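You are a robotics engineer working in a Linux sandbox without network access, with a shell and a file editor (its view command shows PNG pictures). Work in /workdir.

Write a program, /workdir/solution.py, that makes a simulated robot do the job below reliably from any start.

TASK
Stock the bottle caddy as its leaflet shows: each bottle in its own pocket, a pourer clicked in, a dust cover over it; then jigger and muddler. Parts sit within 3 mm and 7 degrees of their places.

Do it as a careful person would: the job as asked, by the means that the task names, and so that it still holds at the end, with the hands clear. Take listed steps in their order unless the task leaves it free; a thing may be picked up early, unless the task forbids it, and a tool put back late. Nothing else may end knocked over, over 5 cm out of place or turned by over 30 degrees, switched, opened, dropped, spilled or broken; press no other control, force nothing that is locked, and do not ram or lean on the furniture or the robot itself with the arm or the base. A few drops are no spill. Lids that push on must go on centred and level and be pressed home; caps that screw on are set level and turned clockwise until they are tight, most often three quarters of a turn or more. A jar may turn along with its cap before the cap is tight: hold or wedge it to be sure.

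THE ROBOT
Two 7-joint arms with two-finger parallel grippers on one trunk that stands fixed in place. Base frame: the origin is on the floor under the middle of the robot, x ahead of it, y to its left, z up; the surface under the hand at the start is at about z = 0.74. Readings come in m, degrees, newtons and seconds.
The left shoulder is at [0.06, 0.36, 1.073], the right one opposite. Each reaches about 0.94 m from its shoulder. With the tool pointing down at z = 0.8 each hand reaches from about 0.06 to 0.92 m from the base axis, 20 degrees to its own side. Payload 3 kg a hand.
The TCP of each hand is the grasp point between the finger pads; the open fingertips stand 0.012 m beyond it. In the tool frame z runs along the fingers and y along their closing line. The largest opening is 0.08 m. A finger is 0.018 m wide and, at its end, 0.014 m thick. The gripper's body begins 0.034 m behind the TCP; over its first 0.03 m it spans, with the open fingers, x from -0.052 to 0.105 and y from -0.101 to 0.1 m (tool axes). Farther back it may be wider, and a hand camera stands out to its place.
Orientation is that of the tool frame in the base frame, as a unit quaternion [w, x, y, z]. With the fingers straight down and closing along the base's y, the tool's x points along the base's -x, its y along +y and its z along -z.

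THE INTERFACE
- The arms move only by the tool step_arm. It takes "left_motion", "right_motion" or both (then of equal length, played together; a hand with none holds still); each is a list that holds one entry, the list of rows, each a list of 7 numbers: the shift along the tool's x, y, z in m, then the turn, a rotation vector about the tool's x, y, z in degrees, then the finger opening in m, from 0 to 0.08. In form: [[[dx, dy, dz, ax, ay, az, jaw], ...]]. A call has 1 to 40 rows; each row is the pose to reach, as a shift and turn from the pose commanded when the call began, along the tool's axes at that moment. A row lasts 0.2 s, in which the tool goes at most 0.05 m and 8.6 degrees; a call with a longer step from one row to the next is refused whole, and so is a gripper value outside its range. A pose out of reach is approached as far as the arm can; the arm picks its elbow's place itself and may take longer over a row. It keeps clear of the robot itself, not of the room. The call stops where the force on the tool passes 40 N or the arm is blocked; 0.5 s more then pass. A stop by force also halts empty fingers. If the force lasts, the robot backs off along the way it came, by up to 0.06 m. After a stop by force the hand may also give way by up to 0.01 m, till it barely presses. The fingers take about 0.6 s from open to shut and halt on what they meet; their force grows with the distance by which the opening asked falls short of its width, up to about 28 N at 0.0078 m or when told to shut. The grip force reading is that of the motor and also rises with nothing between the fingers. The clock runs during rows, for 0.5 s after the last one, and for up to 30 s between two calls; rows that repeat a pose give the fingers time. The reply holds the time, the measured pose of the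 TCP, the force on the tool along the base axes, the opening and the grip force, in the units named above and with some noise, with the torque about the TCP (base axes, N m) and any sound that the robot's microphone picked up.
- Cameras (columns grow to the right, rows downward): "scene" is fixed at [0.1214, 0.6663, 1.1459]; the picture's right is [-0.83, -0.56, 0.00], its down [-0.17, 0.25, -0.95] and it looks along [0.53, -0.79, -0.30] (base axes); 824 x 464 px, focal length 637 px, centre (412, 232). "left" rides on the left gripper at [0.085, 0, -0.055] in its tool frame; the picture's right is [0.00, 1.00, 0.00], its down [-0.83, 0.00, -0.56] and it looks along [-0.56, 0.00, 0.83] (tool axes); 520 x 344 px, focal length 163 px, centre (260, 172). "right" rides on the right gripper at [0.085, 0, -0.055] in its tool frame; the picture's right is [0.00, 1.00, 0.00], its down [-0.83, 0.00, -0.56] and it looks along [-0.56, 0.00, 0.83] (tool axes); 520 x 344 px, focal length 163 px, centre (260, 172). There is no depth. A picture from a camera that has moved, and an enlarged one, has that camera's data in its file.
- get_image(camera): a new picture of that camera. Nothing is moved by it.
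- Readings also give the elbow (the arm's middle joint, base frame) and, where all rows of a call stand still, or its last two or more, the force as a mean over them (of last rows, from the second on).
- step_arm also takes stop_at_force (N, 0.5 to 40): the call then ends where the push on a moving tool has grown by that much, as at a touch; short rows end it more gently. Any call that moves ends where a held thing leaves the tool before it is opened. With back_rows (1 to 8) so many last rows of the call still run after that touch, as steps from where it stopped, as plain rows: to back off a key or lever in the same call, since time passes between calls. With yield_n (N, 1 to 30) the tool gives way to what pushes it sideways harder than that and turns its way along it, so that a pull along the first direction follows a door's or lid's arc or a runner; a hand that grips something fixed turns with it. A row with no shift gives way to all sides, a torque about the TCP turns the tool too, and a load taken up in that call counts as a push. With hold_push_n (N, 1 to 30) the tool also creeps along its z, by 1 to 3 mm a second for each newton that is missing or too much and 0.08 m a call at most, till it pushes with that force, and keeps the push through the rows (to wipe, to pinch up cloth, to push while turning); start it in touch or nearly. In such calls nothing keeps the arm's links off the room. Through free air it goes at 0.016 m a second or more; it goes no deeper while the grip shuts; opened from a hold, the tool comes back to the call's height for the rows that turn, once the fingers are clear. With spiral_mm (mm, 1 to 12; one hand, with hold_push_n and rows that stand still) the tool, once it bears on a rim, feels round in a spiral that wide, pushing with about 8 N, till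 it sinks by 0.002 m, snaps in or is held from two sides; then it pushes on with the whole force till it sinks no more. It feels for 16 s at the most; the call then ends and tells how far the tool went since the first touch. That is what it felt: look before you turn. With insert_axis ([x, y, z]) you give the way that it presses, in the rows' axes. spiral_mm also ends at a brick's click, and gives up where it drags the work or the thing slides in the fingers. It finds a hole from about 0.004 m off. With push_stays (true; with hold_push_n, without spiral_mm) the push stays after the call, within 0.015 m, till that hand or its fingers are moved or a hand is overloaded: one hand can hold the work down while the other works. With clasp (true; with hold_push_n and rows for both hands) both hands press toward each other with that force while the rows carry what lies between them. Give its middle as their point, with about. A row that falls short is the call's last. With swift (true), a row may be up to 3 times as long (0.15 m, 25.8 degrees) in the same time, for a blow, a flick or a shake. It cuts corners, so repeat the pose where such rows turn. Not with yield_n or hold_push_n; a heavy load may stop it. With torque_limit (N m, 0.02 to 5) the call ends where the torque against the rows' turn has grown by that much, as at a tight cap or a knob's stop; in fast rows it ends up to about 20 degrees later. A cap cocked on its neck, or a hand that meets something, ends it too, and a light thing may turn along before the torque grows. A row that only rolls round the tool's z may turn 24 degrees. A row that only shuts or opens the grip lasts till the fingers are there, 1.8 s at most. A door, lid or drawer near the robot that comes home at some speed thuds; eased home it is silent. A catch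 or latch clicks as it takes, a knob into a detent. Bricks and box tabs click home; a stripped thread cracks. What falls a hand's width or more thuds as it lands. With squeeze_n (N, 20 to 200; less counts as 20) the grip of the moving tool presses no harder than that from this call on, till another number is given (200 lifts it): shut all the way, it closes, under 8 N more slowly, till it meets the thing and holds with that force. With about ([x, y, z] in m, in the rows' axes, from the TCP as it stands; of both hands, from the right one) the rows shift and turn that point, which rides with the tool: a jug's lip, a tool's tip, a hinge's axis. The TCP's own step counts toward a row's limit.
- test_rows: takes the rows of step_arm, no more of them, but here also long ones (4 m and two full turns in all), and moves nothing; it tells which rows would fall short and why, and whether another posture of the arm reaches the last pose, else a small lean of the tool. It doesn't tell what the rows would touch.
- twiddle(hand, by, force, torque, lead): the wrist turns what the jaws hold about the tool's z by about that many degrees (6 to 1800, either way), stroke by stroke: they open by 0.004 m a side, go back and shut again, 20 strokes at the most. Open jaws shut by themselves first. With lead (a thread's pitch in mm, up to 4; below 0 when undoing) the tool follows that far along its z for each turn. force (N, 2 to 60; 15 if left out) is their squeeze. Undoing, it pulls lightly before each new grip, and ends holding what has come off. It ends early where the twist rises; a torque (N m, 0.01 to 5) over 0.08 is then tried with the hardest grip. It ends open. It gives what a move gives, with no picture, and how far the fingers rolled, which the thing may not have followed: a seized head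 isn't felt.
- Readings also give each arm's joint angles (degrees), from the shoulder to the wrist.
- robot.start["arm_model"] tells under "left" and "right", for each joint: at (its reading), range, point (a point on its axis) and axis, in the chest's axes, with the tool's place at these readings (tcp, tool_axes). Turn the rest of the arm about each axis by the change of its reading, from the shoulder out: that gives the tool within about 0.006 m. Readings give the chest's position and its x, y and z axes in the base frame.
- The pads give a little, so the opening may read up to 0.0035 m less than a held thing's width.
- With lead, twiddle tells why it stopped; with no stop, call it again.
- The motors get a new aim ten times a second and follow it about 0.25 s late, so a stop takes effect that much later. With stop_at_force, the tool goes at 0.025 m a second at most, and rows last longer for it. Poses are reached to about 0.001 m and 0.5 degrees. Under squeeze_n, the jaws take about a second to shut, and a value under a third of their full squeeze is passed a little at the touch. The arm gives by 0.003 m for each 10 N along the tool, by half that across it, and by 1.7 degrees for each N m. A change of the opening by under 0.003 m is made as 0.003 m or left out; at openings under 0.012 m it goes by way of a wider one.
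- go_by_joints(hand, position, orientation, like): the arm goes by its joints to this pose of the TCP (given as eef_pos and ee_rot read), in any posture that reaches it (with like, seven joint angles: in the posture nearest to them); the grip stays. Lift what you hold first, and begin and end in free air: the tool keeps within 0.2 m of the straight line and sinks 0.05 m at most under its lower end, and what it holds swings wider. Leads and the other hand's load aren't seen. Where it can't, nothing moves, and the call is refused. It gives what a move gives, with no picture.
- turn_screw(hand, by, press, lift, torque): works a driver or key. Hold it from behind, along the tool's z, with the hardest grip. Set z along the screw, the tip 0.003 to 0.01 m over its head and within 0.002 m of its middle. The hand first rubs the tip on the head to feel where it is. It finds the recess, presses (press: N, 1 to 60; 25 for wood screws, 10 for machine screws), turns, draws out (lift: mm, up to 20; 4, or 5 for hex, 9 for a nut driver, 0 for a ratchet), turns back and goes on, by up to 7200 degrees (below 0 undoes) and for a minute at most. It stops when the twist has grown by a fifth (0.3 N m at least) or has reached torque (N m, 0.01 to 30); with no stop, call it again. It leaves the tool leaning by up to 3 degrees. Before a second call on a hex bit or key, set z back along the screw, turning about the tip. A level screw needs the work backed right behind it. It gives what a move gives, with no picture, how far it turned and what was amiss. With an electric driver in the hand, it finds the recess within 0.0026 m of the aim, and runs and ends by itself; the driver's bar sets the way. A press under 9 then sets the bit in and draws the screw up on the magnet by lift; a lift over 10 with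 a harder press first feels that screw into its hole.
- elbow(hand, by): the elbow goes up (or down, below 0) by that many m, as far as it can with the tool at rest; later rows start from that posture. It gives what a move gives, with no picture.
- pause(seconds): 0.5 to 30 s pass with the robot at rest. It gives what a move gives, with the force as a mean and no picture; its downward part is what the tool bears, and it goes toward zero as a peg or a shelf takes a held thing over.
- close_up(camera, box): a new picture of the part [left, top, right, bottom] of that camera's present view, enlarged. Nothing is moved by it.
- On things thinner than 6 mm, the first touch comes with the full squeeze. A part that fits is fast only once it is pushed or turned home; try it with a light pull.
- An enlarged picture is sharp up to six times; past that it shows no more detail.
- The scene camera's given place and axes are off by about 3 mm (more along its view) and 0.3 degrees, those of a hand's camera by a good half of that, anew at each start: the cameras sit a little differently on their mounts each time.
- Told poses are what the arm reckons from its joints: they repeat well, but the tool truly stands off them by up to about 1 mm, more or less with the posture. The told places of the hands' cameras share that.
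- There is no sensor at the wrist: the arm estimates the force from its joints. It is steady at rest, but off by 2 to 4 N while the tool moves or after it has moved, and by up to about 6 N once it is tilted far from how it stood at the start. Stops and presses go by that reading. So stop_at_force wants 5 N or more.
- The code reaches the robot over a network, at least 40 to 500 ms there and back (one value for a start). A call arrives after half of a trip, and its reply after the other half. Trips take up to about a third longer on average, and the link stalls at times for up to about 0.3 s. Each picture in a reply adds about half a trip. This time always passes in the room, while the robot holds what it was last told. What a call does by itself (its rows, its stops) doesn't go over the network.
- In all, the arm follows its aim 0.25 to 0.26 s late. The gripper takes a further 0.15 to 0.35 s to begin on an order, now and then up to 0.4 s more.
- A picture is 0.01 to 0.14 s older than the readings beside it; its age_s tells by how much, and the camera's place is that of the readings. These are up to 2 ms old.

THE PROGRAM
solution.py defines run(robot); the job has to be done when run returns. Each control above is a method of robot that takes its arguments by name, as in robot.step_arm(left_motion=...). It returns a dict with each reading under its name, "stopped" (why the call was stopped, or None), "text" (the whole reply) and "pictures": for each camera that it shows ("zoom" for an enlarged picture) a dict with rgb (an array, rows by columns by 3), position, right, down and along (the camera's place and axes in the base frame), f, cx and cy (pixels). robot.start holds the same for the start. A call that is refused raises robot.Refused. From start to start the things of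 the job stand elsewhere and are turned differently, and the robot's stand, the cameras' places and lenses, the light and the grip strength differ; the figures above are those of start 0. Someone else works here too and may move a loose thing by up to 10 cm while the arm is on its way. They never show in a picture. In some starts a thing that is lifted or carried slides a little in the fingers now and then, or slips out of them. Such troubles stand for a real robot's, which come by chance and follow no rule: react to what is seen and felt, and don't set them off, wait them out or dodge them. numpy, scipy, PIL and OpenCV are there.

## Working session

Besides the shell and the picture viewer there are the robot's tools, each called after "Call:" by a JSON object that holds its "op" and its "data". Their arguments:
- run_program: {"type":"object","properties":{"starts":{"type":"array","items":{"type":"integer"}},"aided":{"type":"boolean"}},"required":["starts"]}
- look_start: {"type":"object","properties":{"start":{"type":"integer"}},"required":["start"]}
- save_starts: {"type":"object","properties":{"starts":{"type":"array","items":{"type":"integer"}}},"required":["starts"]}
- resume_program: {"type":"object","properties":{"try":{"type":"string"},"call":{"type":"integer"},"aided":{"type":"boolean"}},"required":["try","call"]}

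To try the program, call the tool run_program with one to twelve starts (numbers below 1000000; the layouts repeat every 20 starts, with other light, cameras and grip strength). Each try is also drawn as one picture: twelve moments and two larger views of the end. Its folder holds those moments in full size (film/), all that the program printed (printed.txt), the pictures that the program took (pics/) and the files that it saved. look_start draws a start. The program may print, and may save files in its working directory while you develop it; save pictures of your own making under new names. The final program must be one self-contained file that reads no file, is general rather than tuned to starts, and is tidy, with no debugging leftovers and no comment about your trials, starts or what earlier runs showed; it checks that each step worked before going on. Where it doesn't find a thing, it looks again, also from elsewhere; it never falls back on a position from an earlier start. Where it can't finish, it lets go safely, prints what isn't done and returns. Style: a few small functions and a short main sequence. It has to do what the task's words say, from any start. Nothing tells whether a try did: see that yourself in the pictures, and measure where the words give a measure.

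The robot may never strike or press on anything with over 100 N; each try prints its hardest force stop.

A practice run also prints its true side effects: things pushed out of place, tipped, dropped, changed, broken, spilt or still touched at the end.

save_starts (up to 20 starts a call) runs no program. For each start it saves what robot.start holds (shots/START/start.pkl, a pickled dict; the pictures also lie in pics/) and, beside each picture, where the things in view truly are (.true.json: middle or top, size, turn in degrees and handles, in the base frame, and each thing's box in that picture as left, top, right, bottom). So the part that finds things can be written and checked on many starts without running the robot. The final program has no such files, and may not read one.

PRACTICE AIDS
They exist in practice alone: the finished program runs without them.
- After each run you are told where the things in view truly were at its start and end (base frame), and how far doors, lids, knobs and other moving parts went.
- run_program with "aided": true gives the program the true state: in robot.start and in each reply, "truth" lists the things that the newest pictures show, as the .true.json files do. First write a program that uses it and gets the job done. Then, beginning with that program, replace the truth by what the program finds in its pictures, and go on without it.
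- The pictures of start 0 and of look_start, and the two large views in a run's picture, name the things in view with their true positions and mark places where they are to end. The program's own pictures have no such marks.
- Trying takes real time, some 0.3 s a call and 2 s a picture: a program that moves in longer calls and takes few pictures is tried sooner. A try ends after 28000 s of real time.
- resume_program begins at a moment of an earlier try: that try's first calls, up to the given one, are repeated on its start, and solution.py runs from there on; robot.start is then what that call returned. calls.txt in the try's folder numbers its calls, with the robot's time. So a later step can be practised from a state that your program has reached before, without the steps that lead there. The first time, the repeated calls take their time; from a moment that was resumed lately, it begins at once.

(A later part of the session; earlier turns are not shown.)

```bash
cd /workdir && cat src/f_space.py src/g_survey.py
```

```text
# ---------------------------------------------------------------- free space and travel

class Thing:
    def __init__(self, kind, pose, stocked=False):
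        self.kind, self.shape, self.pose, self.stocked = kind, SHAPES[kind], pose, stocked

    def stands(self):
        return self.pose[2, 2] > 0.7

    def cloud(self):
        return apply(self.pose, self.shape.cloud())

    def middle(self):
        return apply(self.pose, [self.shape.cloud()[:, 2].max() / 2 * Z])[0]

    def solids(self):
        return [apply(self.pose, solid) for solid in self.shape.solids]


class Space:
    """Maps of the height up to which some solids fill the room, grown by several margins."""
    CELL, CORNER, SIZE, MARGINS = 0.002, np.array([-0.2, -0.9]), np.array([750, 900]), (0.002, 0.006, 0.012, 0.02)

    def __init__(self, solids):
        heights = np.zeros(self.SIZE[::-1], np.float32)
        for solid in sorted(solids, key=lambda solid: solid[:, 2].max()):
            cv2.fillConvexPoly(heights, cv2.convexHull(self.cells(solid)), solid[:, 2].max())
        discs = [cv2.getStructuringElement(cv2.MORPH_ELLIPSE, (2 * round(margin / self.CELL) + 1,) * 2) for margin in self.MARGINS]
        self.levels = np.dstack([np.maximum(cv2.dilate(heights, disc) + margin - self.MARGINS[0], TABLE)
                                 for disc, margin in zip(discs, self.MARGINS)])

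    def cells(self, points):
        return np.round((points[..., :2] - self.CORNER) / self.CELL).astype(np.int32)

    def heights(self, points):
        cells = np.clip(self.cells(points), 0, self.SIZE - 1)
        return self.levels[cells[..., 1], cells[..., 0]]

    def intrusions(self, points):
        """How many of each set of points lie within each margin of something."""
        return (self.heights(points) > points[..., 2:]).sum(-2)


def crowding(close):
    return np.sqrt(close).mean(-1) / 2


def rate(arm, space, poses, jaw, rise=0.15, margin=0):
    """The cost of each tool pose, infinite where the arm can't come straight down to it, and its joint angles."""
    costs, joints, free = np.full(len(poses), np.inf), np.zeros((len(poses), 7)), np.arange(len(poses))
    for points in (hand(jaw)[::23], hand(jaw)):
        close = space.intrusions(apply(poses[free], points))
        free, close = free[close[:, margin] == 0], close[close[:, margin] == 0]
    if len(free):
        low, reached = arm.solve(poses[free])
        high, raised = arm.solve(shift(rise * Z) @ poses[free], low)
        close = close + space.intrusions(arm.links(low))
        cost = crowding(close) + arm.strain(low) + arm.strain(high)
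        costs[free], joints[free] = np.where(reached & raised & (close[:, margin] == 0), cost, np.inf), low
    return costs, joints


def off_the_walls(bench, pose):
    """A pose moved out of the room's corner until the hand is free to turn."""
    spine, (back, right) = apply(pose, np.outer((0, -0.12), Z)), bench.corner
    return shift(min(0, back - 0.14 - spine[:, 0].max()), max(0, right + 0.14 - spine[:, 1].min()), 0) @ pose


def climbs(bench, arm, pose, joints, heights):
    """For each height the stops straight above a pose and off the walls, as far as the arm gets, with their joint angles."""
    top = pose, joints
    for height in heights:
        wanted = above(pose, max(0, height - pose[2, 3]))
        poses = np.array([wanted, off_the_walls(bench, wanted)])
        postures, reached = arm.solve(poses, top[1])
        top = (poses[0], postures[0]) if reached[0] else top
        yield top, (poses[1], postures[1]) if reached.all() else top


def between(arm, first, last, count):
    """Some stops on the straight line between two stops, as far as the arm reaches them."""
    joints = np.linspace(first[1], last[1], count + 2)[1:-1]
    poses = arm.forward(joints)[0]
    poses[:, :3, 3] = np.linspace(first[0][:3, 3], last[0][:3, 3], count + 2)[1:-1]
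    joints, reached = arm.solve(poses, joints)
    return list(zip(poses[reached], joints[reached]))


def routes(bench, arm, pose, joints):
    """Ways to a pose, the lowest first: straight up and off the walls, across by the joints, and in again."""
    heights = np.arange(min(arm.aim[2, 3], pose[2, 3], 1.2), 1.25, 0.03)
    ups, downs = list(climbs(bench, arm, arm.aim, arm.joints, heights)), list(climbs(bench, arm, pose, joints, heights))
    for vias in (0, 1, 3, "berth"):
        for up, down in zip(ups, downs):
            middle = [(arm.berth, arm.rest)] if vias == "berth" else between(arm, up[1], down[1], vias) if vias else []
            yield list(zip(*up, *middle, *down[::-1]))


def risk(arm, space, floor, front, postures):
    """How closely a route skims things and walls, or how far it swings under a floor or takes the load past a front line.

    It is infinite if the route meets anything."""
    legs = [np.linspace(a, b, 3 + int(abs(b - a).max() / 1.5)) for a, b in zip(postures, postures[1:])]
    body, swing = arm.body(np.concatenate(legs)), slice(len(legs[0]), -len(legs[-1]))
    heights = space.heights(body)
    close, tall = heights > body[..., 2:], heights > 1.1
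    if close[..., 0].sum(1).max() > close[0, :, 0].sum():
        return np.inf
    return (4 * crowding((close & ~tall).sum(1).max(0)) + crowding((close & tall).sum(1)[swing].max(0))
            + 30 * max(0, floor - body[swing, :, 2].min()) + 12 * max(0, front - arm.forward(np.concatenate(legs))[0][:, 0, 3].min()))


def travel(bench, arm, pose, joints):
    """Brings the tool to a pose in free air: clear of all that is known, higher than what may be moved, a load over the table."""
    if pose is not arm.berth:
        park(bench, bench.other(arm))
    space, least = bench.space(arm, arm.load), np.inf
    floor = 0.02 + max((thing.cloud()[:, 2].max() for thing in bench.loose() if thing is not arm.load), default=TABLE)
    front = min(bench.one("table").pose[0, 3] + 0.1, arm.aim[0, 3], pose[0, 3]) if arm.load else -1
    for route in routes(bench, arm, pose, joints):
        value = risk(arm, space, floor, front, route[1])
        if value < least - 0.3:
            least, (stops, postures) = value, route
        if least <= 0.3:
            break
    if least == np.inf:
        raise Trouble(f"no free way for the {arm.side} arm")
    if not follow(arm, stops, postures) or not (arm.aims_at(pose) or arm.lower(pose) < 0.006):
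        raise Trouble(f"the {arm.side} arm was stopped on its way: {arm.reply['stopped']}")


def follow(arm, stops, postures):
    """Takes a route's first two and last legs straight and the others by the joints; tells whether nothing stopped it."""
    return all(arm.swing(stop, joints) if 2 <= k < len(stops) - 1 else arm.aims_at(stop) or arm.move(stop)
               for k, (stop, joints) in enumerate(zip(stops, postures)))


def go(bench, arm, poses):
    """Goes to the first of these poses that the arm can take, and tells whether there was one."""
    costs, joints = rate(arm, bench.space(arm, arm.load), poses, 0.08, rise=0, margin=-1)
    if np.isfinite(costs).any():
        first = np.argmax(np.isfinite(costs))
        travel(bench, arm, poses[first], joints[first])
    return np.isfinite(costs).any()


def park(bench, arm):
    if not arm.aims_at(arm.berth):
        travel(bench, arm, arm.berth, arm.rest)


# ---------------------------------------------------------------- the survey of the table

STOCK = {"cover": 4, "banana": 1, "curacao": 1, "cacao": 1, "jigger": 1, "muddler": 1, "pourer": 4, "rum": 1}
OVERVIEWS = {"left": shift(0.45, 0.33, 1.2) @ DOWN, "right": shift(0.45, -0.25, 1.2) @ DOWN}
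STATIONS = {  # where the hands take pictures: offset from the caddy, and turn about the vertical
    "right": [(-0.14, -0.26, 0.3, 0), (0, -0.18, 0.3, 0), (-0.14, -0.05, 0.32, 0),
              (-0.05, 0, 0.23, -75), (-0.05, 0, 0.23, 75), (-0.05, -0.05, 0.23, 150)],
    "left": [(-0.14, 0.3, 0.32, 0), (0, 0.3, 0.32, 0), (-0.14, 0.1, 0.32, 0), (-0.1, 0.12, 0.23, -75), (-0.1, 0.12, 0.23, 75)],
}


class Bench:
    """The robot's arms and all that they know to be on the table."""

    def __init__(self, robot):
        self.robot, self.arms, self.things = robot, [Arm(robot, side) for side in STATIONS], []
        self.random, self.calibrated, self.in_doubt = np.random.default_rng(0), False, True
        self.tried = []  # the tool poses of earlier grasps

    def other(self, arm):
        return self.arms[arm is self.arms[0]]

    def all(self, kind):
        return [thing for thing in self.things if thing.kind == kind]

    def one(self, kind):
        if not self.all(kind):
            raise Missing(f"the {kind} is not to be seen")
        return self.all(kind)[0]

    def loose(self):
        return [thing for thing in self.things if thing.kind in STOCK and not thing.stocked]

    def doubts(self, poses):
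        """An extra cost for tool poses like those that were tried before."""
        return sum(4 * (length(poses[:, :3, 3] - pose[:3, 3]) < 0.01) * (abs(poses - pose).max((1, 2)) < 0.2) for pose in self.tried)

    def space(self, arm=None, *without):
        """The room as an arm finds it while the other one waits."""
        solids = [solid for thing in self.things if thing not in without for solid in thing.solids()]
        return Space(solids + (self.other(arm).berth_solids if arm else []))

    def move(self, thing, pose):
        """Notes a thing's new pose; what is stocked goes with the caddy."""
        for carried in self.things:
            if thing.kind == "caddy" and carried.stocked:
                carried.pose = pose @ inv(thing.pose) @ carried.pose
        thing.pose = pose

    @property
    def corner(self):
        """Where the back wall and the right wall meet."""
        return self.one("table").pose[:2, 3] + (0.55, -0.02) if self.all("table") else (2, -1)


def find_fixture(bench, kind, views, places, turns, **options):
    """Finds a large thing anew."""
    poses = shift(places.reshape(-1, 1, 3)) @ turn(Z, turns)
    for value, pose in search(bench.one(kind).shape if bench.all(kind) else SHAPES[kind], poses, views, **options):
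        note(kind, round(value, 2), pose[:2, 3].round(3))
        if value > FAIR and bench.all(kind):
            bench.move(bench.one(kind), pose)
        elif value > FAIR:
            bench.things.append(Thing(kind, pose))


def find_table(bench, views, corner, depth, width):
    """Finds the table's corner within some distances of a guess."""
    places = grid(np.arange(-depth, depth, 0.004), np.arange(-width, width, 0.004)) + (*corner[:2], 0)
    find_fixture(bench, "table", views, places, [0])
    bench.arms[0].set_berth(max(bench.corner[1] + 0.17, -0.5))


def overview(bench):
    """Finds the caddy, the leaflets and the table's corner from high up."""
    views = []
    for arm in reversed(bench.arms):
        go(bench, arm, shift(bench.random.uniform(-0.02, 0.02, (5, 3))) @ OVERVIEWS[arm.side])
        views.append(arm.look())
    find_fixture(bench, "caddy", views, grid(np.arange(0.35, 1, 0.005), np.arange(-0.45, 0.3, 0.005)), np.arange(-15, 16, 3), keep=2000)
    x, y = bench.one("caddy").pose[:2, 3]
    for view in views:
        view.balance(grid(x + np.arange(-0.22, 0.1, 0.01), y + np.arange(-0.35, 0.45, 0.01)))
    for kind, offset in (("leaflet", 0), ("other leaflet", 0.7)):
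        find_fixture(bench, kind, views, grid(x + np.arange(0.04, 0.22, 0.005), y + offset + np.arange(-0.2, 0.2, 0.005)), np.arange(-8, 9, 2))
    if not bench.calibrated:
        find_table(bench, views, (x - 0.23, y - 0.425), 0.13, 0.175)


def tour(bench, arm):
    """Enlarged pictures of the table from several sides; those of the empty caddy tell how the camera sits."""
    caddy, views, of_caddy = bench.one("caddy"), [], []
    origin = shift(caddy.pose[:3, 3])
    tiles = [apply(origin, np.array(rectangle(270, 330, 20, x, y)) / 1000) for x in (-155, 100) for y in (-290, 0, 290)]
    for *offset, yaw in STATIONS[arm.side][:3 if bench.calibrated else None]:
        station = origin @ shift(offset + bench.random.uniform(-0.01, 0.01, 3)) @ turn(Z, yaw) @ DOWN
        if go(bench, arm, shift(np.outer(np.arange(0, 0.4, 0.05), arm.berth[:3, 3] - station[:3, 3])) @ station):
            views += [arm.look(tile) for tile in tiles if arm.sees(tile.mean(0), arm.pose) and length(tile.mean(0) - arm.pose[:3, 3]) < 0.44]
            if abs(offset[1]) < 0.2:
                of_caddy.append(arm.look(caddy.cloud()))
    if of_caddy:
        bench.move(caddy, fit(caddy.shape, caddy.pose, of_caddy, resting(caddy.shape, caddy.pose), 0.006, not bench.calibrated))
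    return views


def lying(kind, step=15):
    """Poses of a thing lying with its middle over the origin."""
    cloud = SHAPES[kind].cloud()
    radius, middle = length(cloud[:, :2]).max(), cloud[:, 2].max() / 2
    return turn(Z, np.arange(0, 360, step)) @ shift(-middle, 0, radius) @ turn(Y, 90)


def end_over_end(kind):
    return shift(SHAPES[kind].cloud()[:, 2].max() * Z) @ turn(X, 180)


def attitudes(kind, fallen):
    """The poses in which a thing rests over the origin, at first or after a fall. A cover looks alike both ways up."""
    if kind == "pourer":
        return np.array([dipped(pose, dip) for pose in lying(kind) for dip in DIPS if dip >= 0])
    return np.array([np.eye(4)] + [*lying(kind)] * fallen + [end_over_end(kind)] * (fallen and kind == "jigger"))


def near(points, middle, reach):
    return length((points - middle)[..., :2]) < reach


def floor_places(bench, step=0.004):
    """Where on the table, the block and the caddy's plate another thing could be."""
    (front, right), y = bench.one("table").pose[:2, 3], bench.one("caddy").pose[1, 3]
    places = grid(front + np.arange(0.003, 0.53, step), np.arange(right + 0.008, y + 0.48, step)).reshape(-1, 3)
    places[:, 2] = bench.space().heights(places)[:, 0]
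    return places[places[:, 2] < TABLE + 0.017]


def missing(bench, kind):
    clicked = [thing for thing in bench.all("spout") if thing.stocked and kind == "pourer"]
    return STOCK[kind] - len(bench.all(kind) + clicked)


def candidates(bench, kind, views, middle, reach, fallen, refuted=(), count=1):
    """The things of a kind, not yet known, that may be within some reach of a place, with their scores."""
    stands = [apply(block.pose, [np.divide(MUDDLER_STAND, 1000)]) for block in bench.all("block") if kind == "muddler"]
    places = np.concatenate([floor_places(bench), *stands])
    places = places[near(places, middle, reach)]
    for thing in [*bench.loose(), *refuted]:
        places = places[~near(places, thing.middle(), 0.022)]
    matches = search(SHAPES[kind], shift(places[:, None]) @ attitudes(kind, fallen), views, count) if len(places) else []
    note(kind, [(round(v, 2), p[:3, 3].round(3)) for v, p in matches])
    return {Thing(kind, pose): value for value, pose in matches if value > HINT}


def inspect(bench, thing):
    """Looks at a doubtful thing from above all that may stand near it. It is found there or close by, or else forgotten."""
    try:
        views = two_views(bench, [surroundings(thing.cloud(), 0.025)], TABLE + 0.22)
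    except Trouble:
        views = []
    bench.things.remove(thing)
    rivals = [thing, *candidates(bench, thing.kind, views, thing.middle(), 0.035, True)] if views else []
    values = [locate(rival, views) * (1.1 if rival is thing else 1) for rival in rivals]
    if any(values):
        bench.things.append(rivals[np.argmax(values)])
    return any(values)


def take_stock(bench, views, middle, reach, sure=SURE):
    """Finds the missing things within some reach of a place, at first only as they should stand."""
    refuted = []
    for fallen in (False, False, True, True):
        doubtful = []
        for kind in STOCK:
            if missing(bench, kind):
                found = candidates(bench, kind, views, middle, reach, fallen, refuted, missing(bench, kind))
                bench.things += found
                doubtful += [thing for thing, value in found.items() if value < sure or fallen]
        refuted += [thing for thing in doubtful if not inspect(bench, thing)]


def survey(bench):
    """Looks at the whole table: for the things that are known again, then for those that are missing."""
    overview(bench)
    views = [view for arm in bench.arms for view in tour(bench, arm)]
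    if not bench.calibrated:
        find_table(bench, views, bench.one("table").pose[:, 3], 0.02, 0.06)
    others = copy.copy(bench)
    others.things = [thing for thing in bench.things if thing not in bench.loose() + bench.all("block")]
    places = floor_places(others)
    find_fixture(bench, "block", views, places[places[:, 2] < TABLE + 0.001], np.arange(-24, 25, 4), keep=1500)
    for thing in bench.loose():
        shape = SHAPES[thing.kind]
        pose = fit(shape, thing.pose, views, resting(shape, thing.pose))
        note("again", thing, score(shape, pose, views))
        if score(shape, pose, views) > SURE:
            thing.pose = pose
        else:
            inspect(bench, thing)
    take_stock(bench, views, np.zeros(3), np.inf)
    bench.calibrated, bench.in_doubt = True, False


def two_views(bench, clouds, height):
    """Pictures of some clouds of points from two sides, with the tool at some height, by the arm that gets there best."""
    points = np.concatenate(clouds)
    top = np.r_[points.mean(0)[:2], points[:, 2].max()]
    stands = shift(np.r_[top[:2], height] + [(0, 0, 0), (-0.04, 0, 0.04), (-0.12, 0, 0.06)])
    poses = (stands[:, None, None] @ SPINS[:, None] @ turn(Y, [0, -30]) @ DOWN).reshape(-1, 4, 4)
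    alike, far, pairs = 4 * (poses[:, :3, 1] @ poses[:, :3, 1].T) ** 2, 40 * length(poses[:, :3, 3] - stands[0, :3, 3]), []
    for arm in bench.arms:
        space, sights = bench.space(arm), np.linspace(top, (poses @ arm.lens.told)[:, :3, 3], 30, axis=1)[:, 1:]
        costs, joints = rate(arm, space, poses, arm.width, rise=0.03, margin=-1)
        costs += far + 4 * (space.intrusions(sights)[:, 1] > 0) + [0 if arm.sees(points.mean(0), pose) else 9 for pose in poses]
        firsts = costs + abs(joints - arm.joints).max(1) / 100
        costs = firsts[:, None] + costs + alike + abs(joints[:, None] - joints).max(2) / 100
        pair = list(np.unravel_index(np.argmin(costs), costs.shape))
        pairs.append((costs.min(), arm, poses[pair], joints[pair]))
    cost, arm, poses, joints = min(pairs, key=lambda pair: pair[0])
    if not np.isfinite(cost):
        raise Trouble("no way to have a close look")
    views = []
    for pose, posture in zip(poses, joints):
        travel(bench, arm, pose, posture)
        views += [arm.look(cloud) for cloud in clouds]
    return views


def look_around(bench, middle):
    """Enlarged pictures of a piece of the table."""
    quarters = [np.array(rectangle(150, 150, 30, x, y)) / 1000 for x in (-65, 65) for y in (-65, 65)]
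    return two_views(bench, np.add(quarters, (*middle[:2], TABLE)), TABLE + 0.27)


def seek(bench, thing):
    """Looks for a thing round the place that it has left."""
    views, count = look_around(bench, thing.middle()), len(bench.things)
    bench.things.remove(thing)
    take_stock(bench, views, thing.middle(), 0.14)
    if len(bench.things) < count:
        raise Lost(f"the {thing.kind} is gone")


def comb(bench, kinds):
    """Goes over the table piece by piece, from the block on, for as long as a thing of these kinds is missing."""
    pieces = grid(bench.one("table").pose[0, 3] + np.array([0.09, 0.26, 0.42]), bench.corner[1] + np.arange(0.12, 0.9, 0.18))
    start = apply(bench.one("caddy").pose, [(0.07, -0.27, 0)])[0]
    for middle in sorted(pieces.reshape(-1, 3), key=lambda middle: length(middle - start)):
        if any(missing(bench, kind) for kind in kinds) and near(floor_places(bench), middle, 0.1).mean() > 0.01:
            with contextlib.suppress(Trouble):
                take_stock(bench, look_around(bench, middle), middle, 0.14, np.inf)
```

```bash
cd /workdir && cat src/h_plan.py src/i_handle.py
```

```text
# ---------------------------------------------------------------- choosing an arm and a grip

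class Grip:
    """Ways to hold a thing at one place: tool poses in its frame for several tilts from its axis (mm, degrees)."""

    def __init__(self, height, width, tilts, cost=0, play=14, lift=0, side=0, skew=0):
        tilts = np.unique([*tilts, *np.negative(tilts)])
        self.width, self.jaw, self.costs = width / 1000, (width + play) / 1000, cost + abs(tilts) / 40
        places = np.outer(np.sign(tilts), (lift, 0, 0)) + (0, side, height)
        self.poses = shift(places / 1000) @ turn(X, skew) @ turn(Y, tilts) @ DOWN
        self.leeway = 0.004 if lift < 9 else 0.006  # how far short of its pose the hand may stop

    def varied(self, random):
        """The grip with the hand turned a little in several ways."""
        varied, turns = copy.copy(self), turn(random.uniform(-9, 9, (16, len(self.poses), 3)), 1)
        varied.poses, varied.costs = (self.poses @ turns).reshape(-1, 4, 4), np.tile(self.costs, len(turns))
        return varied


UPRIGHT, LEVEL, ACROSS = (0, 15, 30, 45), (60, 75, 90), (45, 60, 75, 90, 105, 120, 135)
GRIPS = {
    **dict.fromkeys(BOTTLES, [Grip(143, 25, UPRIGHT, play=22)]),
    "cover": [Grip(45, 32, UPRIGHT + LEVEL, 0.5), Grip(36, 32, UPRIGHT), Grip(45, 32, UPRIGHT + LEVEL, 1.5, play=8)],
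    "jigger": [Grip(66, 42, UPRIGHT[:3])],
    "muddler": [Grip(118, 22, UPRIGHT)],
    "pourer": [Grip(28, 25, (45, 60, 75), lift=4), Grip(28, 25, (45, 60, 75), 1, play=7, lift=4)],
}
ROUGH_GRIPS = {  # these serve only to bring a thing that is far, hemmed in or lying to a better place
    **dict.fromkeys(BOTTLES, [Grip(142, 25, (45, 60), 2, play=22, lift=5), Grip(80, 48, LEVEL, 3)]),
    "cover": [Grip(48, 32, (45, 60), 3, lift=5), Grip(36, 32, LEVEL, 3), Grip(14, 32, (120, 135), 3)],
    "jigger": [Grip(66, 42, (45, 60), 3), Grip(30, 24, LEVEL, 3, play=26, lift=4), Grip(8, 36, (120, 135), 3)],
    "muddler": [Grip(122, 22, (60,), 2), Grip(75, 18, LEVEL, 3, lift=4)],
    "pourer": [  # by its collar, cork or spout, square or askew, and raised so that the hand can lean
        Grip(height, width, tilts, cost + extra, 8, lift, side * sign, skew * sign)
        for height, width, tilts, cost, side, skew in [
            (28, 25, ACROSS, 0, 0, 0), (11, 19, ACROSS[2:], 1, 0, 0), (48, 9, ACROSS[2:5], 7, 0, 0), (27, 29, ACROSS, 2, -1.5, 30),
            (14, 30, ACROSS, 4, 4, 30), (46, 32, ACROSS[:6], 8, -3.5, 30), (16, 39, ACROSS, 2, 5.5, 62)]
        for sign in ((-1, 1) if skew else (1,)) for lift, extra in ((4, 0), (6, 1.5), (9.5, 6))],
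}
DETOUR = 6  # the cost of handling a thing once more

# One arm takes a thing with a grasp and brings it to a goal, once the blockers are out of the way.
Plan = collections.namedtuple("Plan", "cost arm thing grip grasp joints blockers goal")


def cheapest(plans):
    return min(filter(None, plans), key=lambda way: way.cost, default=None)


def best_spins(arm, space, frame, grasps, jaw, hurdles=(), extras=0):
    """For each grasp of a thing at a pose the best turn about its axis: cost, grasp, joint angles, hurdles met."""
    turned = (SPINS @ grasps[:, None]).reshape(-1, 4, 4)
    costs, joints = rate(arm, space, frame @ turned, jaw)
    usable, met = np.isfinite(costs), np.zeros((len(turned), len(hurdles)), bool)
    points = np.concatenate([apply(frame @ turned[usable], hand(jaw)), arm.links(joints[usable])], 1)
    for k, hurdle in enumerate(hurdles):
        close = hurdle.intrusions(points)
        met[usable, k] = close[:, 1] > 0
        costs[usable] += np.where(close[:, 1], DETOUR + np.minimum(close[:, 0], 3), np.minimum(crowding(close), DETOUR / 2))
    costs = costs.reshape(len(grasps), -1) + extras
    best = costs.argmin(1) + len(SPINS) * np.arange(len(grasps))
    return costs.min(1), turned[best], joints[best], met[best]


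def best_placings(arm, space, goal, grasps, jaw):
    """The same for putting a thing down. A lying one should keep its underside, or it will roll away."""
    return best_spins(arm, space, goal, grasps, jaw, extras=0 if goal[2, 2] > 0.7 else abs(SPIN_ANGLES) / 20)


def picks(bench, thing, pose, grips):
    """The ways to take a thing that rests at a pose, the best first."""
    near = [other for other in bench.loose() if other is not thing
            and length(other.pose[:3, 3] - pose[:3, 3]) < 0.22 + other.cloud()[:, 2].max() - TABLE]
    hurdles, ways = [Space(other.solids()) for other in near], []
    for arm in bench.arms:
        space = bench.space(arm, thing, *near)
        for grip in grips:
            costs, grasps, joints, met = best_spins(arm, space, pose, grip.poses, grip.jaw, hurdles)
            costs += grip.costs + bench.doubts(pose @ grasps)
            ways += [Plan(costs[k], arm, thing, grip, grasps[k], joints[k], list(itertools.compress(near, met[k])), None)
                     for k in np.flatnonzero(np.isfinite(costs))]
    return sorted(ways, key=lambda way: way.cost)


def any_picks(bench, thing):
    """All ways to take a thing; in a tight spot also with the hand a little askew."""
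    grips = GRIPS[thing.kind] + ROUGH_GRIPS[thing.kind]
    return picks(bench, thing, thing.pose, grips) or picks(bench, thing, thing.pose, [grip.varied(bench.random) for grip in grips])


def plan(bench, ways, goal):
    """The best of these ways to take a thing that also brings it to a goal, if there is one."""
    best, spaces = None, {arm: bench.space(arm, ways[0].thing) for arm in {way.arm for way in ways}}
    for way in itertools.takewhile(lambda way: not best or way.cost < best.cost, ways):
        cost = way.cost + best_placings(way.arm, spaces[way.arm], goal, way.grasp[None], way.grip.jaw)[0][0]
        if np.isfinite(cost):
            best = cheapest([best, way._replace(cost=cost, goal=goal)])
    return best


def free_places(bench, thing):
    """Bare places on the table, the roomiest first, away from the pourers that are still to be taken."""
    caddy, (front, right) = bench.one("caddy").pose[:3, 3], bench.one("table").pose[:2, 3]
    places = grid(np.arange(front + 0.06, caddy[0] + 0.05, 0.02), right + np.arange(0.12, 0.71, 0.02)).reshape(-1, 3)
    space, others = bench.space(None, thing), [other for other in bench.loose() if other.kind == "pourer" and other is not thing]
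    room = cv2.distanceTransform(np.uint8(space.levels[..., 0] <= TABLE), cv2.DIST_L2, 5)[tuple(space.cells(places).T[::-1])] * space.CELL
    value = np.minimum(np.minimum(room, places[:, 0] - front), 0.12) - 0.03 * length(places - thing.pose[:3, 3])
    for other in others:
        value -= np.maximum(0, 0.16 - length(places - other.pose[:3, 3]))
    value[(room < 0.045) | (length(places - thing.pose[:3, 3]) < 0.05)] = -np.inf
    while np.isfinite(value.max()):
        best = places[np.argmax(value)]
        yield best
        value[length(places - best) < 0.07] = -np.inf


def detour(bench, thing, goal):
    """A way to put a thing down elsewhere, so that it can go on to the goal from there (None: just out of the way)."""
    ways, to_lie = any_picks(bench, thing), thing.kind == "pourer" or thing.pose[2, 2] < -0.7
    for place in itertools.islice(free_places(bench, thing), 8 if ways else 0):
        stops = [(0, stop) for stop in shift(place) @ (lying(thing.kind, 45) if to_lie else np.eye(4)[None])]
        if goal is not None:
            onward = [(plan(bench, picks(bench, thing, stop, GRIPS[thing.kind][:1]), goal), stop) for _, stop in stops]
            stops = sorted([(way.cost, stop) for way, stop in onward if way and not way.blockers], key=lambda pair: pair[0])
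        options = [way._replace(cost=way.cost + cost + DETOUR / 2) for cost, stop in stops for way in [plan(bench, ways, stop)] if way]
        if options:
            return cheapest(options)


def first_move(bench, things, goal, depth=3):
    """What to do first so that one of these things gets to the goal (None: just out of the way)."""
    way = None if goal is None else cheapest(plan(bench, picks(bench, thing, thing.pose, GRIPS[thing.kind]), goal) for thing in things)
    if way is None or way.blockers:
        way = cheapest([way, *(detour(bench, thing, goal) for thing in things)])
    if way is None and goal is not None:
        return first_move(bench, things, None, depth)
    if way and way.blockers and depth:
        return first_move(bench, way.blockers, None, depth - 1)
    if way is None or any(blocker.kind != "pourer" for blocker in way.blockers):  # pourers that bar each other may be nudged
        raise Lost(f"no way to take the {things[0].kind}")
    return way


def hemmed_in(bench):
    """The small things that will be much harder to take once the bottles stand in the caddy."""
    pockets, later = apply(bench.one("caddy").pose, np.divide([*POCKETS.values()], 1000)), copy.copy(bench)
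    later.things = bench.things + [Thing(kind, shift(pocket + height * Z), stocked=True)
                                   for pocket in pockets for kind, height in (("rum", 0), ("cover", 0.16))]
    things = [thing for thing in bench.loose() if thing.kind not in BOTTLES and length(pockets - thing.pose[:3, 3]).min() < 0.15]
    costs = [[min((way.cost for way in any_picks(state, thing)), default=np.inf) for state in (bench, later)] for thing in things]
    return [thing for thing, (now, then) in zip(things, costs) if then > now + DETOUR / 2]


def next_move(bench, kind, goal):
    if kind not in [thing.kind for thing in bench.loose()]:
        comb(bench, [kind])
    things = [thing for thing in bench.loose() if thing.kind == kind]
    if not things:
        raise Missing(f"no {kind} is to be seen")
    hemmed = hemmed_in(bench) if not any(thing.stocked for thing in bench.things) else []
    return first_move(bench, hemmed, None) if hemmed else first_move(bench, things, goal)


# ---------------------------------------------------------------- taking a thing and putting it down

HOVER, STEP = 0.045, 0.06
ENTRIES = {**dict.fromkeys(BOTTLES, 0.032), "pourer": 0.011, "cover": 0.052, "jigger": 0.008, "muddler": 0.034}
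SLIPS = [  # how a load may move in the fingers (mm across and along its axis, degrees), and how readily that is believed
    ([0], [0], [0], 1), ([0], range(-36, 3), [0], 0.9), (range(-8, 9), range(-24, 3), [0], 0.82),
    (range(-8, 9, 2), range(-24, 3, 2), range(-30, 31, 3), 0.7),
]


def spot(arm, thing, step):
    """Looks at a thing before and after a step up or down, corrects its pose and tells whether it is still there."""
    points = surroundings(thing.cloud(), 0.015)
    first = arm.look(points)
    arm.lower(above(arm.aim, step))
    last = arm.look(points)
    return locate(thing, [first, last]) and likeness(thing.shape, thing.pose, [last]) > ALIKE * 0.75


def see_load(arm):
    """Measures how the load sits between the fingers, where it may have slid or swivelled."""
    shape, cloud = arm.load.shape, apply(arm.pose @ arm.hold, arm.load.shape.cloud())
    views, axis, fits = [arm.look(surroundings(np.r_[cloud, cloud - 0.025 * Z]))], arm.hold[:3, 2], []
    sight = inv(arm.hold) @ turn(Y, -90 + angle(arm.lens.told[:3, 3], X))  # its z lies along the line of sight, where pictures tell least
    for across, along, swivels, trust in SLIPS:
        slides = grid(across, along, 0).reshape(-1, 1, 3) @ [np.cross(Y, axis), axis, Y] / 1000
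        poses = likeliest(shape, arm.pose @ shift(slides) @ turn(Y, swivels) @ arm.hold, views)
        value, pose = best_fit(shape, poses, views, freedom(sight, (1.5, 0.7, 0.4), (0, np.ptp(swivels) / 30, 0)))
        fits.append((value * trust, pose))
    value, pose = max(fits, key=lambda match: match[0])
    note("load", arm, value, pose)
    if value < ALIKE * 0.75:
        raise Trouble(f"the {arm.load.kind} is not to be seen in the fingers")
    arm.hold = inv(arm.pose) @ pose
    if angle(pose[:3, 2], Z) > 12:
        raise Trouble(f"the {arm.load.kind} hangs askew")


def see_caddy(bench, arm):
    """Corrects the pose of the caddy and its stock as this arm sees it."""
    caddy = bench.one("caddy")
    view = arm.look(np.concatenate([thing.cloud() for thing in bench.things if thing.stocked or thing is caddy]))
    value, pose = best_fit(caddy.shape, [caddy.pose], [view], freedom(np.eye(4), (1.5, 1.5, 0), (0, 0, 0.5)))
    note("recaddy", caddy, value, pose)
    if value < ALIKE * 0.75:
        raise Lost("the caddy is not where it was")
    bench.move(caddy, pose)


def close_on(arm, pose, grip, gently):
    """Lowers the open fingers from above a pose, shuts them and tells whether they hold; if not, they leave again."""
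    arm.move(above(pose, arm.aim[2, 3] - pose[2, 3]), speed=0.05)
    if arm.lower(pose) < grip.leeway:
        arm.move(jaw=0, rest=2, squeeze_n=20 if gently else 200)
        note("closed", arm.width, grip.width)
        if EMPTY < arm.width < grip.width + 0.005:
            return True
    let_go(arm, grip)
    return False


def let_go(arm, grip):
    """Stops pressing, opens the fingers and lifts them clear."""
    arm.move(arm.pose, jaw=grip.jaw, rest=2)
    arm.load = None
    arm.move(above(arm.aim, HOVER), speed=0.05)


def take(bench, way):
    """Takes a thing as planned, and tells whether it was there."""
    arm, thing = way.arm, way.thing
    bench.tried.append(thing.pose @ way.grasp)
    arm.move(jaw=way.grip.jaw)
    travel(bench, arm, above(thing.pose @ way.grasp, HOVER + STEP), way.joints)
    if not spot(arm, thing, -STEP):
        return False
    if not close_on(arm, thing.pose @ way.grasp, way.grip, thing.kind in ("cover", "jigger")):
        raise Lost(f"the fingers did not get hold of the {thing.kind}")
    arm.load, arm.hold, arm.way = thing, inv(way.grasp), way
    if not arm.move(above(arm.aim, HOVER), speed=0.05, rest=2) or arm.width < EMPTY:
        raise Lost(f"the {thing.kind} did not come along")
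    return True


def carry(bench, arm, goal, height):
    """Brings the load to some height above a goal, and gives the tool's pose at the goal."""
    grasps = np.array([inv(arm.hold), arm.way.grasp])
    costs, grasps, joints, _ = best_placings(arm, bench.space(arm, arm.load), goal, grasps, arm.way.grip.jaw)
    if not np.isfinite(costs).any():
        raise Trouble(f"no way to put down the {arm.load.kind}")
    first = np.argmax(np.isfinite(costs))
    travel(bench, arm, above(goal @ grasps[first], height), joints[first])
    return goal @ grasps[first]


def put_in(bench, arm, place):
    """Lowers the load into its seat, whose pose a function tells, and lets go; tells whether it went in."""
    entry = ENTRIES[arm.load.kind]
    carry(bench, arm, place(), entry + 0.04)
    for _ in range(3):
        see_load(arm)
        see_caddy(bench, arm)
        pose = nearest_spin(place(), arm.pose @ arm.hold) @ inv(arm.hold)
        arm.move(above(pose, max(arm.aim[2, 3] - pose[2, 3], entry + 0.008)), speed=0.05)
        if arm.lower(above(pose, -0.001)) < 0.0055:
            bench.things.remove(arm.load)
            let_go(arm, arm.way.grip)
            return True
        arm.move(above(arm.aim, entry + 0.015), speed=0.05)
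    return False


def set_down(bench, arm, goal):
    """Lowers the load to the table till it touches, lets go, and sees where it comes to rest."""
    thing = arm.load
    arm.lower(above(carry(bench, arm, goal, HOVER), -0.001))
    thing.pose, thing.shape = goal, SHAPES[thing.kind]
    let_go(arm, arm.way.grip)
    arm.wait(0.5 if thing.stands() else 4)
    if not spot(arm, thing, STEP):
        seek(bench, thing)


def take_as_reversed(bench, arm):
    """Puts the load back, now knowing that its ends are the other way round."""
    flip = end_over_end(arm.load.kind)
    arm.hold, arm.load.pose, arm.way = arm.hold @ flip, arm.load.pose @ flip, arm.way._replace(grasp=flip @ arm.way.grasp)
    set_down(bench, arm, arm.load.pose)


def empty_hands(bench):
    """Puts whatever is still held back where it was taken from."""
    for arm in bench.arms:
        arm.wait(1)
        if arm.load and arm.width > EMPTY:
            set_down(bench, arm, arm.load.pose)
        arm.load = None
```

```bash
cd /workdir && cat src/j_pourer.py src/z_main.py; cat devrun.py devlog.py; cat t53.py
```

```text
# ---------------------------------------------------------------- turning a pourer and clicking it in

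SEATED = 0.138  # how high a pourer's foot is in its bottle
PINCHES = [  # grips on the spout, and how they may be turned against its bend
    (Grip(51, 8, (0, 15, 30), play=22), turn(Z, [0, 180])),
    (Grip(50, 8, (45, 60), 3, play=22, lift=5), SPINS),
]


def see_spout(bench, spout, bottle):
    """Measures a pourer that stands in a bottle; gives the turn that its spout lacks, or None if there is none."""
    seat = shift(bottle.pose[:3, 3] + SEATED * Z)
    views = two_views(bench, [surroundings(spout.cloud())], spout.cloud()[:, 2].max() + 0.04)
    value, pose = best_fit(spout.shape, seat @ SPINS, views, freedom(np.eye(4), (1, 1, 2), (0, 0, 15)))
    if value > ALIKE:
        singles = [fit(spout.shape.top(0.034), pose, [view], freedom(np.eye(4), [0.5] * 3, (0, 0, 15)), 0.0007) for view in views]
        spout.pose, bottle.pose = nearest_spin(pose, np.mean(singles, 0)), shift(*pose[:2, 3], bottle.pose[2, 3])
        note("spout", spout, value, spout.pose)
        bend = (inv(bench.one("caddy").pose) @ spout.pose)[:2, 0]
        return np.degrees(np.arctan2(-bend[0], -bend[1]))


def plan_pinch(bench, spout, wanted):
    """The pinch with which most of a wanted turn can be made: cost, arm, grip, tool pose, joint angles, turn."""
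    frame, options = spout.pose, []
    for arm, (grip, spins) in itertools.product(bench.arms, PINCHES):
        space, grasps = bench.space(arm, spout), (spins[:, None] @ grip.poses).reshape(-1, 4, 4)
        costs, joints = rate(arm, space, frame @ grasps, grip.jaw, rise=0.06)
        costs, postures, free = costs + np.tile(grip.costs, len(spins)), joints, np.isfinite(costs)
        for made in np.linspace(0, np.clip(wanted, -170, 170), 2 + int(abs(wanted) / 12))[1:]:
            postures, reached = arm.solve(frame @ turn(Z, made) @ grasps, postures)
            free &= reached & (space.intrusions(np.concatenate([
                arm.links(postures), apply(frame @ turn(Z, made) @ grasps, hand(grip.jaw))], 1))[:, 0] == 0)
            totals = costs + arm.strain(postures) + abs(wanted - made) / 12
            options += [(totals[k], arm, grip, frame @ grasps[k], joints[k], made) for k in np.flatnonzero(free)]
    if not options:
        raise Trouble("no way to take hold of the spout")
    return min(options, key=lambda option: option[0])


def work_spout(bench, spout, wanted, press):
    """Pinches the spout and turns it by up to the wanted angle, or presses it home. Tells whether it clicked."""
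    _, arm, grip, pose, joints, made = plan_pinch(bench, spout, wanted)
    note("pinch", arm.side, angle(pose[:3, 2], -Z), wanted, made)
    arm.move(jaw=grip.jaw)
    travel(bench, arm, above(pose, HOVER), joints)
    if not close_on(arm, pose, grip, True):
        return False
    axis = shift(spout.pose[:3, 3])
    arm.move(axis @ turn(Z, made) @ inv(axis) @ pose)
    clicked = False
    if press:
        arm.move(above(arm.aim, -0.027), speed=0.01, stop_at_force=32)
        clicked = "snap" in arm.reply["text"]
        note("press", arm, pose)
    let_go(arm, grip)
    return clicked


def click_in(bench, bottle):
    """Turns the spout of the pourer in a bottle to the caddy's right end and presses it home; tells whether there was one."""
    spout, clicked = Thing("spout", shift(bottle.pose[:3, 3] + SEATED * Z)), False
    bench.things = [thing for thing in bench.things if length(thing.pose[:3, 3] - spout.pose[:3, 3]) > 0.01] + [spout]
    for _ in range(9):
        wanted = see_spout(bench, spout, bottle)
        if wanted is None:
            bench.things.remove(spout)
            return False
        if clicked and abs(wanted) < 3.2:
            spout.stocked = True
            return True
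        clicked |= work_spout(bench, spout, wanted, not clicked and abs(wanted) < 4)
    raise Trouble("the pourer does not click in")


# ---------------------------------------------------------------- the job

def place_of(bench, kind, seat):
    """The pose at which a thing is let go in its seat."""
    if kind == seat:
        return bench.one("caddy").pose @ shift(np.divide(SEATS[seat], 1000))
    return above(shift(bench.one(seat).pose[:3, 3]), 0.149 if kind == "pourer" else 0.16)


def bring(bench, kind, seat):
    """Brings a thing of a kind to its seat, first moving whatever is in the way, and gives the arm that did it."""
    for _ in range(12):
        goal = place_of(bench, kind, seat)
        way = next_move(bench, kind, goal)
        note("plan", way, way.goal is goal)
        if not take(bench, way):
            seek(bench, way.thing)
        elif way.goal is not goal:
            set_down(bench, way.arm, way.goal)
        elif put_in(bench, way.arm, lambda: place_of(bench, kind, seat)):
            return way.arm
        elif kind in ("cover", "jigger"):  # after a fall these may be the wrong way up
            take_as_reversed(bench, way.arm)
        else:
            raise Trouble(f"the {kind} does not go into its place")
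    raise Trouble(f"the way to the {kind} does not come free")


def sits(thing, views):
    """Whether the pictures show a thing within a few mm of its pose, which they then correct."""
    value, pose = best_fit(thing.shape, [thing.pose], views, freedom(np.eye(4), (2, 2, 1), (0.5, 0.5, 0)))
    note("spot", thing, value, pose)
    if value < ALIKE or length(thing.cloud() - apply(pose, thing.shape.cloud())).max() > 0.004:
        return False
    thing.pose = shift(*pose[:2, 3], thing.pose[2, 3])
    return True


def confirm(bench, arm, kind, seat):
    """Checks by eye that a thing is in its seat (a pourer once it is clicked in), and counts it as stocked."""
    if kind == "pourer":
        return click_in(bench, bench.one(seat))
    thing, caddy = Thing(kind, place_of(bench, kind, seat), stocked=True), bench.one("caddy")
    points = surroundings(thing.cloud())
    bench.things.append(thing)
    try:
        seen = arm and sits(thing, [arm.look(points)]) or sits(thing, two_views(bench, [points], points[:, 2].max() + 0.06))
    finally:
        bench.things.remove(thing)
    if seen:
        bench.things.append(thing)
        caddy.shape = caddy.shape.holding(thing.shape, (inv(caddy.pose) @ thing.pose)[:3, 3])
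    return seen


def stock(bench, kind, seat):
    """One step of the job. A thing that is missing from the table may be in its seat already."""
    if missing(bench, kind) and confirm(bench, None, kind, seat):
        return
    if not confirm(bench, bring(bench, kind, seat), kind, seat):
        raise Lost(f"the {kind} is not in its place")


def list_steps(bench):
    """The steps in the leaflet's order, as what goes where; of the bottles the nearest goes first."""
    comb(bench, STOCK)
    return [*((kind, kind) for kind in sorted(BOTTLES, key=lambda kind: bench.one(kind).pose[0, 3])),
            *itertools.product(("pourer", "cover"), BOTTLES), ("jigger", "jigger"), ("muddler", "muddler")]


def withdraw(bench):
    """Frees the hands and brings them clear."""
    for _ in range(3):
        with contextlib.suppress(Trouble, bench.robot.Refused):
            empty_hands(bench)
            for arm in bench.arms:
                park(bench, arm)
            return
    print("Not done: bringing the hands clear.")


def persist(bench, action, *details):
    """Carries out an action; after any trouble it frees the hands, looks at everything anew and tries again."""
    patience = 12
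    while True:
        try:
            if bench.in_doubt:
                empty_hands(bench)
                survey(bench)
            return action(bench, *details)
        except (Trouble, bench.robot.Refused) as trouble:
            note("trouble", trouble)
            bench.in_doubt, patience = True, patience - (4 if isinstance(trouble, Missing) else 1)
            if patience <= 0:
                raise


def run(robot):
    bench, steps = Bench(robot), []
    try:
        steps = persist(bench, list_steps)
        while steps:
            persist(bench, stock, *steps[0])
            steps.pop(0)
    except (Trouble, robot.Refused) as trouble:
        rest = ", ".join(kind if kind == seat else f"{kind} for the {seat}" for kind, seat in steps)
        print(f"Stopped: {trouble}. Not done: {rest or 'the whole job'}.")
    withdraw(bench)
import traceback,resource
def peak(): return resource.getrusage(resource.RUSAGE_SELF).ru_maxrss//1024
NAMES={'white rum bottle':'rum','cacao liqueur bottle':'cacao','banana liqueur bottle':'banana','blue curacao bottle':'curacao','dust cover':'cover','brass jigger':'jigger','beech muddler':'muddler','bottle caddy':'caddy','pourer':'pourer','pourer drying block':'block'}
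class Spy:
    def __init__(s,robot): s.r=robot; s.start=robot.start; s.Refused=robot.Refused; s.truth=[]; s.n=0; s.known={}; s.like=0; s.clock=0
    def __getattr__(s,name):
        f=getattr(s.r,name)
        def call(**k):
            s.n+=1
            try: r=f(**k)
            except s.Refused as e: log('  REFUSED',s.n,name,e,s.like); raise
            s.truth=r.get('truth') or s.truth; s.clock=r.get('clock',s.clock)
            heard=[l for l in r.get('text','').split('\n') if 'heard' in l]
            if (r.get('stopped') and 'stop_at_force' not in k) or heard: log('  !',s.n,name,str(r.get('stopped') or '')[:150 if 'stop_at_force' not in k else 0],*heard)
            s.last=r
            if r.get('truth'): s.watch(r['truth'])
            return r
        return call
    def watch(s,truth):
        # log things that show up where none of that name was before (and are not near a hand)
        for t in truth:
            if t['name']=='cream charger': continue
            c=np.array(t['centre']); old=s.known.setdefault(t['name'],[])
            d=min([length(c-o) for o in old],default=9)
            if d>.0015:
                held=any(a.load and NAMES.get(t['name'])==a.load.kind and length(np.array(s.last.get(a.side+'_eef_pos',a.pose[:3,3]))-c)<.1 for a in BENCH[0].arms)
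                if held and c[2]<.765: old.append(c)
                if not held:
                    if len(old)>=(4 if t['name'] in('pourer','dust cover') else 1) and not(c[2]>.79 and t.get('tilt',0)<3 and length((c-BENCH[0].one('caddy').pose[:3,3])[:2])<.13): log('  MOVED',s.n,t['name'],c,'by %.0f'%(d*1000),'tilt',t.get('tilt',0))
                    old.append(c)
BENCH=[None]; _init=Bench.__init__
def _binit(b,r): BENCH[0]=b; _init(b,r)
Bench.__init__=_binit
def vs(kind,pose):
    kind={'spout':'pourer'}.get(kind,kind)
    c=apply(pose,[(0,0,{'caddy':.025,'pourer':.037}.get(kind,SHAPES[kind].cloud()[:,2].max()/2))])[0]
    tr=[t for t in SPY.truth if NAMES.get(t['name'])==kind]
    if not tr: return '@%.3f,%.3f,%.3f tilt%.1f'%(*c,angle(pose[:3,2],Z))
    t=min(tr,key=lambda t:length(c-t['centre']))
    return 'e[%.1f %.1f %.1f] tilt%.1f/%s'%(*(c-t['centre'])*1000,angle(pose[:3,2],Z),t.get('tilt',0))+(' yaw%.0f/%.0f'%(np.degrees(np.arctan2(pose[1,0],pose[0,0])),t['yaw']) if kind=='pourer' else '')
def note(what,*a):
    if what=='swing': SPY.like=(a[0].joints.round(0),a[1].round(0)); return
    TAG[0]=what
    if what=='plan':
        w=a[0]; T=w.thing.pose@w.grasp
        log('#%d t%.0f %s'%(SPY.n,SPY.clock,'STOCK' if a[1] else 'SHIFT>%.2f,%.2f'%tuple(w.goal[:2,3])),w.thing.kind,w.thing.pose[:2,3].round(3),w.arm.side,'cost%.1f w%.0f%s tilt%.0f'%(w.cost,w.grip.width*1000,['','+','++'][ROUGH_GRIPS['pourer'].index(w.grip)%3] if w.grip in ROUGH_GRIPS['pourer'] else '',angle(T[:3,2],-Z)))
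    elif what in('spot','recaddy','spout'): log('   ',what,'%.2f'%a[1],vs(a[0].kind,a[2]) if a[2] is not None else '')
    elif what=='load':
        d=inv(a[0].pose)@a[2]@inv(a[0].hold); d[:3,3]=(inv(a[0].pose)@a[2]-a[0].hold)[:3]@np.r_[inv(a[0].hold)[:3,3],1]
        log('    load %.2f'%a[1],vs(a[0].load.kind,a[2]),'slid',(d[:3,3]*1000).round(1),Rotation.from_matrix(d[:3,:3]).as_rotvec(degrees=True).round(1))
    elif what in('lower','press'):
        if what=='press' or a[0].reply['stopped'] or abs(a[0].pose[2,3]-a[1][2,3])>.002: log('   ',what,'%.1f'%(1000*(a[0].pose[2,3]-a[1][2,3])),'F',a[0].force.round(0),'stop' if a[0].reply['stopped'] else '')
    elif what=='closed': log('    closed %.1f/%.0f'%(a[0]*1000,a[1]*1000))
    elif what=='again':
        if a[1]<SURE: log('    again %.2f'%a[1],a[0].kind,vs(a[0].kind,a[0].pose))
    elif what=='trouble': log('trouble',SPY.n,repr(a[0])[:200])
    elif what in SHAPES:
        log('  see',what,*([float(v) for v,_ in a[0]] if isinstance(a[0],list) else a),'MB',peak())
    else: log('   ',what,*[round(float(x),1) if isinstance(x,float) else x for x in a])
_run=run
def run(robot):
    global SPY
    SPY=Spy(robot); t0=time.time()
    try: _run(SPY)
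    except Exception: log('EXC',*[l.strip()[:150] for l in traceback.format_exc().split('\n') if l.strip() and '^^' not in l and '~~' not in l][-7:])
    log('END calls',SPY.n,'clock',SPY.clock,'real %.0f'%(time.time()-t0),'MB',peak())
_inspect=inspect
def inspect(bench,thing):
    log('  inspect',SPY.n,thing.kind,thing.middle().round(3)); r=_inspect(bench,thing)
    if not r: log('  refuted',thing.kind)
    return r
np.set_printoptions(precision=4,suppress=True,linewidth=200)
def log(*a):
    with open('log.txt','a') as f: print(*a,file=f)
def extra(r): return [l for l in r['text'].split('\n') if not l.startswith(('left_','right_','chest','clock')) and 'joints allow' not in l]
def perr(A,B): return '%.1fmm %.2fdeg'%(1000*length(A[:3,3]-B[:3,3]),np.degrees(Rotation.from_matrix(A[:3,:3].T@B[:3,:3]).magnitude()))
import pickle,time
SHOTS=[]; TAG=['']
_look=Arm.look
def _logged_look(self,*a,**k):
    v=_look(self,*a,**k)
    ok,png=cv2.imencode('.png',v.rgb)
    with open('views.pkl','ab') as f: pickle.dump(dict(side=self.side,tag=TAG[0],eef=self.pose,told=v.told,f=v.f,centre=v.centre,png=png,width=self.width,mount=self.camera.mount,clock=self.reply['clock'],truth=SPY.truth,n=SPY.n,load=self.load and (self.load.kind,self.hold,self.load.shape.edges,self.load.shape.limbs)),f)
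    return v
Arm.look=_logged_look
import sys; __name__='x'; exec(open('epi.py').read())
def bench_at(s,n):
    R=[r for r in records(last(s)) if r['n']<=n]; b=Bench(FakeRobot(s)); 
    b.things=[Thing(k,P) for k,P in pickle.load(open(f'v/things{s%20}.pkl','rb')) if k in('table','leaflet','other leaflet','caddy','block','pourer')]
    T=[]
    for r in R[::-1]:
        for t in r['truth']:
            k=KIND.get(t['name'])
            if k in STOCK and k!='pourer' and sum(o['name']==t['name'] for o in T)<STOCK[k] and not any(o['name']==t['name'] and length(np.subtract(o['centre'],t['centre']))<.02 for o in T): T.append(t)
    for t in T:
        th=Thing(KIND[t['name']],pose_of(t)); th.stocked=t['centre'][2]>.83; th.t=t; b.things.append(th)
    b.arms[0].set_berth(max(b.corner[1]+.17,-.5)); return b,R
if sys.argv[1]=='a':
    b,R=bench_at(213,316); arm=b.arms[0]
    cover=min(b.all('cover'),key=lambda t:length(t.pose[:2,3]-(.541,-.03))); way=picks(b,cover,cover.pose,GRIPS['cover'])[0]; arm=way.arm
    c,g,j,_=best_placings(arm,b.space(arm,cover),shift(.5305,-.0882,.74),way.grasp[None],way.grip.jaw)
    P=above(shift(.5305,-.0882,.74)@g[0],.03); q=j[:1]; lo,hi=arm.low,arm.high; arm.low,arm.high=lo-[10,10,10,28,10,10,8],hi+10
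    for T in [P@turn(Y,a) for a in range(0,56,5)]+[above(P@turn(Y,55),.08)]: q,ok=arm.solve(T[None],q[0])
    arm.low,arm.high=lo,hi; print(q,ok,lo,hi,T[:3,2]); arm.aim=arm.pose=T; arm.joints=q[0]; arm.width=.08
    sp=b.space(arm)
    for stops,post in list(routes(b,arm,arm.berth,arm.rest))[::6]:
        path=np.concatenate([np.linspace(a,c,3+int(abs(c-a).max()/1.5)) for a,c in zip(post,post[1:])]); B=arm.body(path); H=sp.heights(B); bad=H[...,0]>B[...,2]; i=np.argmax(bad.sum(1))
        print(stops[0][:3,3],risk(arm,sp,.8,-1,post),risk(arm,b.space(),.8,-1,post),bad[0].sum(),i,len(path),bad[i].sum(),B[i,bad[i]].mean(0),H[i,bad[i],0].max())
else:
    b,R=bench_at(210,1000); j=b.one('jigger'); V=[mkview(r) for r in R if 640<r['n']<680]
    val,j.pose=search(j.shape,shift(.596,.04,.74)@lying('jigger',5),V)[0]; print(val,j.pose[:3,2],j.middle())
    print([(t.kind,t.middle().round(2)) for t in b.things if t.kind in STOCK and length(t.middle()-j.middle())<.25])
    W=any_picks(b,j); print([(round(w.cost,1),w.arm.side,w.grip.width,round(angle(w.grasp[:3,2],-Z)),[x.kind for x in w.blockers]) for w in W[:12]])
    goal=b.one('caddy').pose@shift(np.divide(SEATS['jigger'],1000))
    for g in (goal,None):
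        w=detour(b,j,g); print(w and (w.cost,w.goal[:3,3],[x.kind for x in w.blockers]))
    print(list(itertools.islice(free_places(b,j),8)))
    for x in b.loose():
        if x.kind!='pourer' and x is not j:
            w=detour(b,x,None); print(x.kind,x.middle().round(2),len(any_picks(b,x)),w and (round(w.cost,1),w.goal[:3,3],[y.kind for y in w.blockers]))
```

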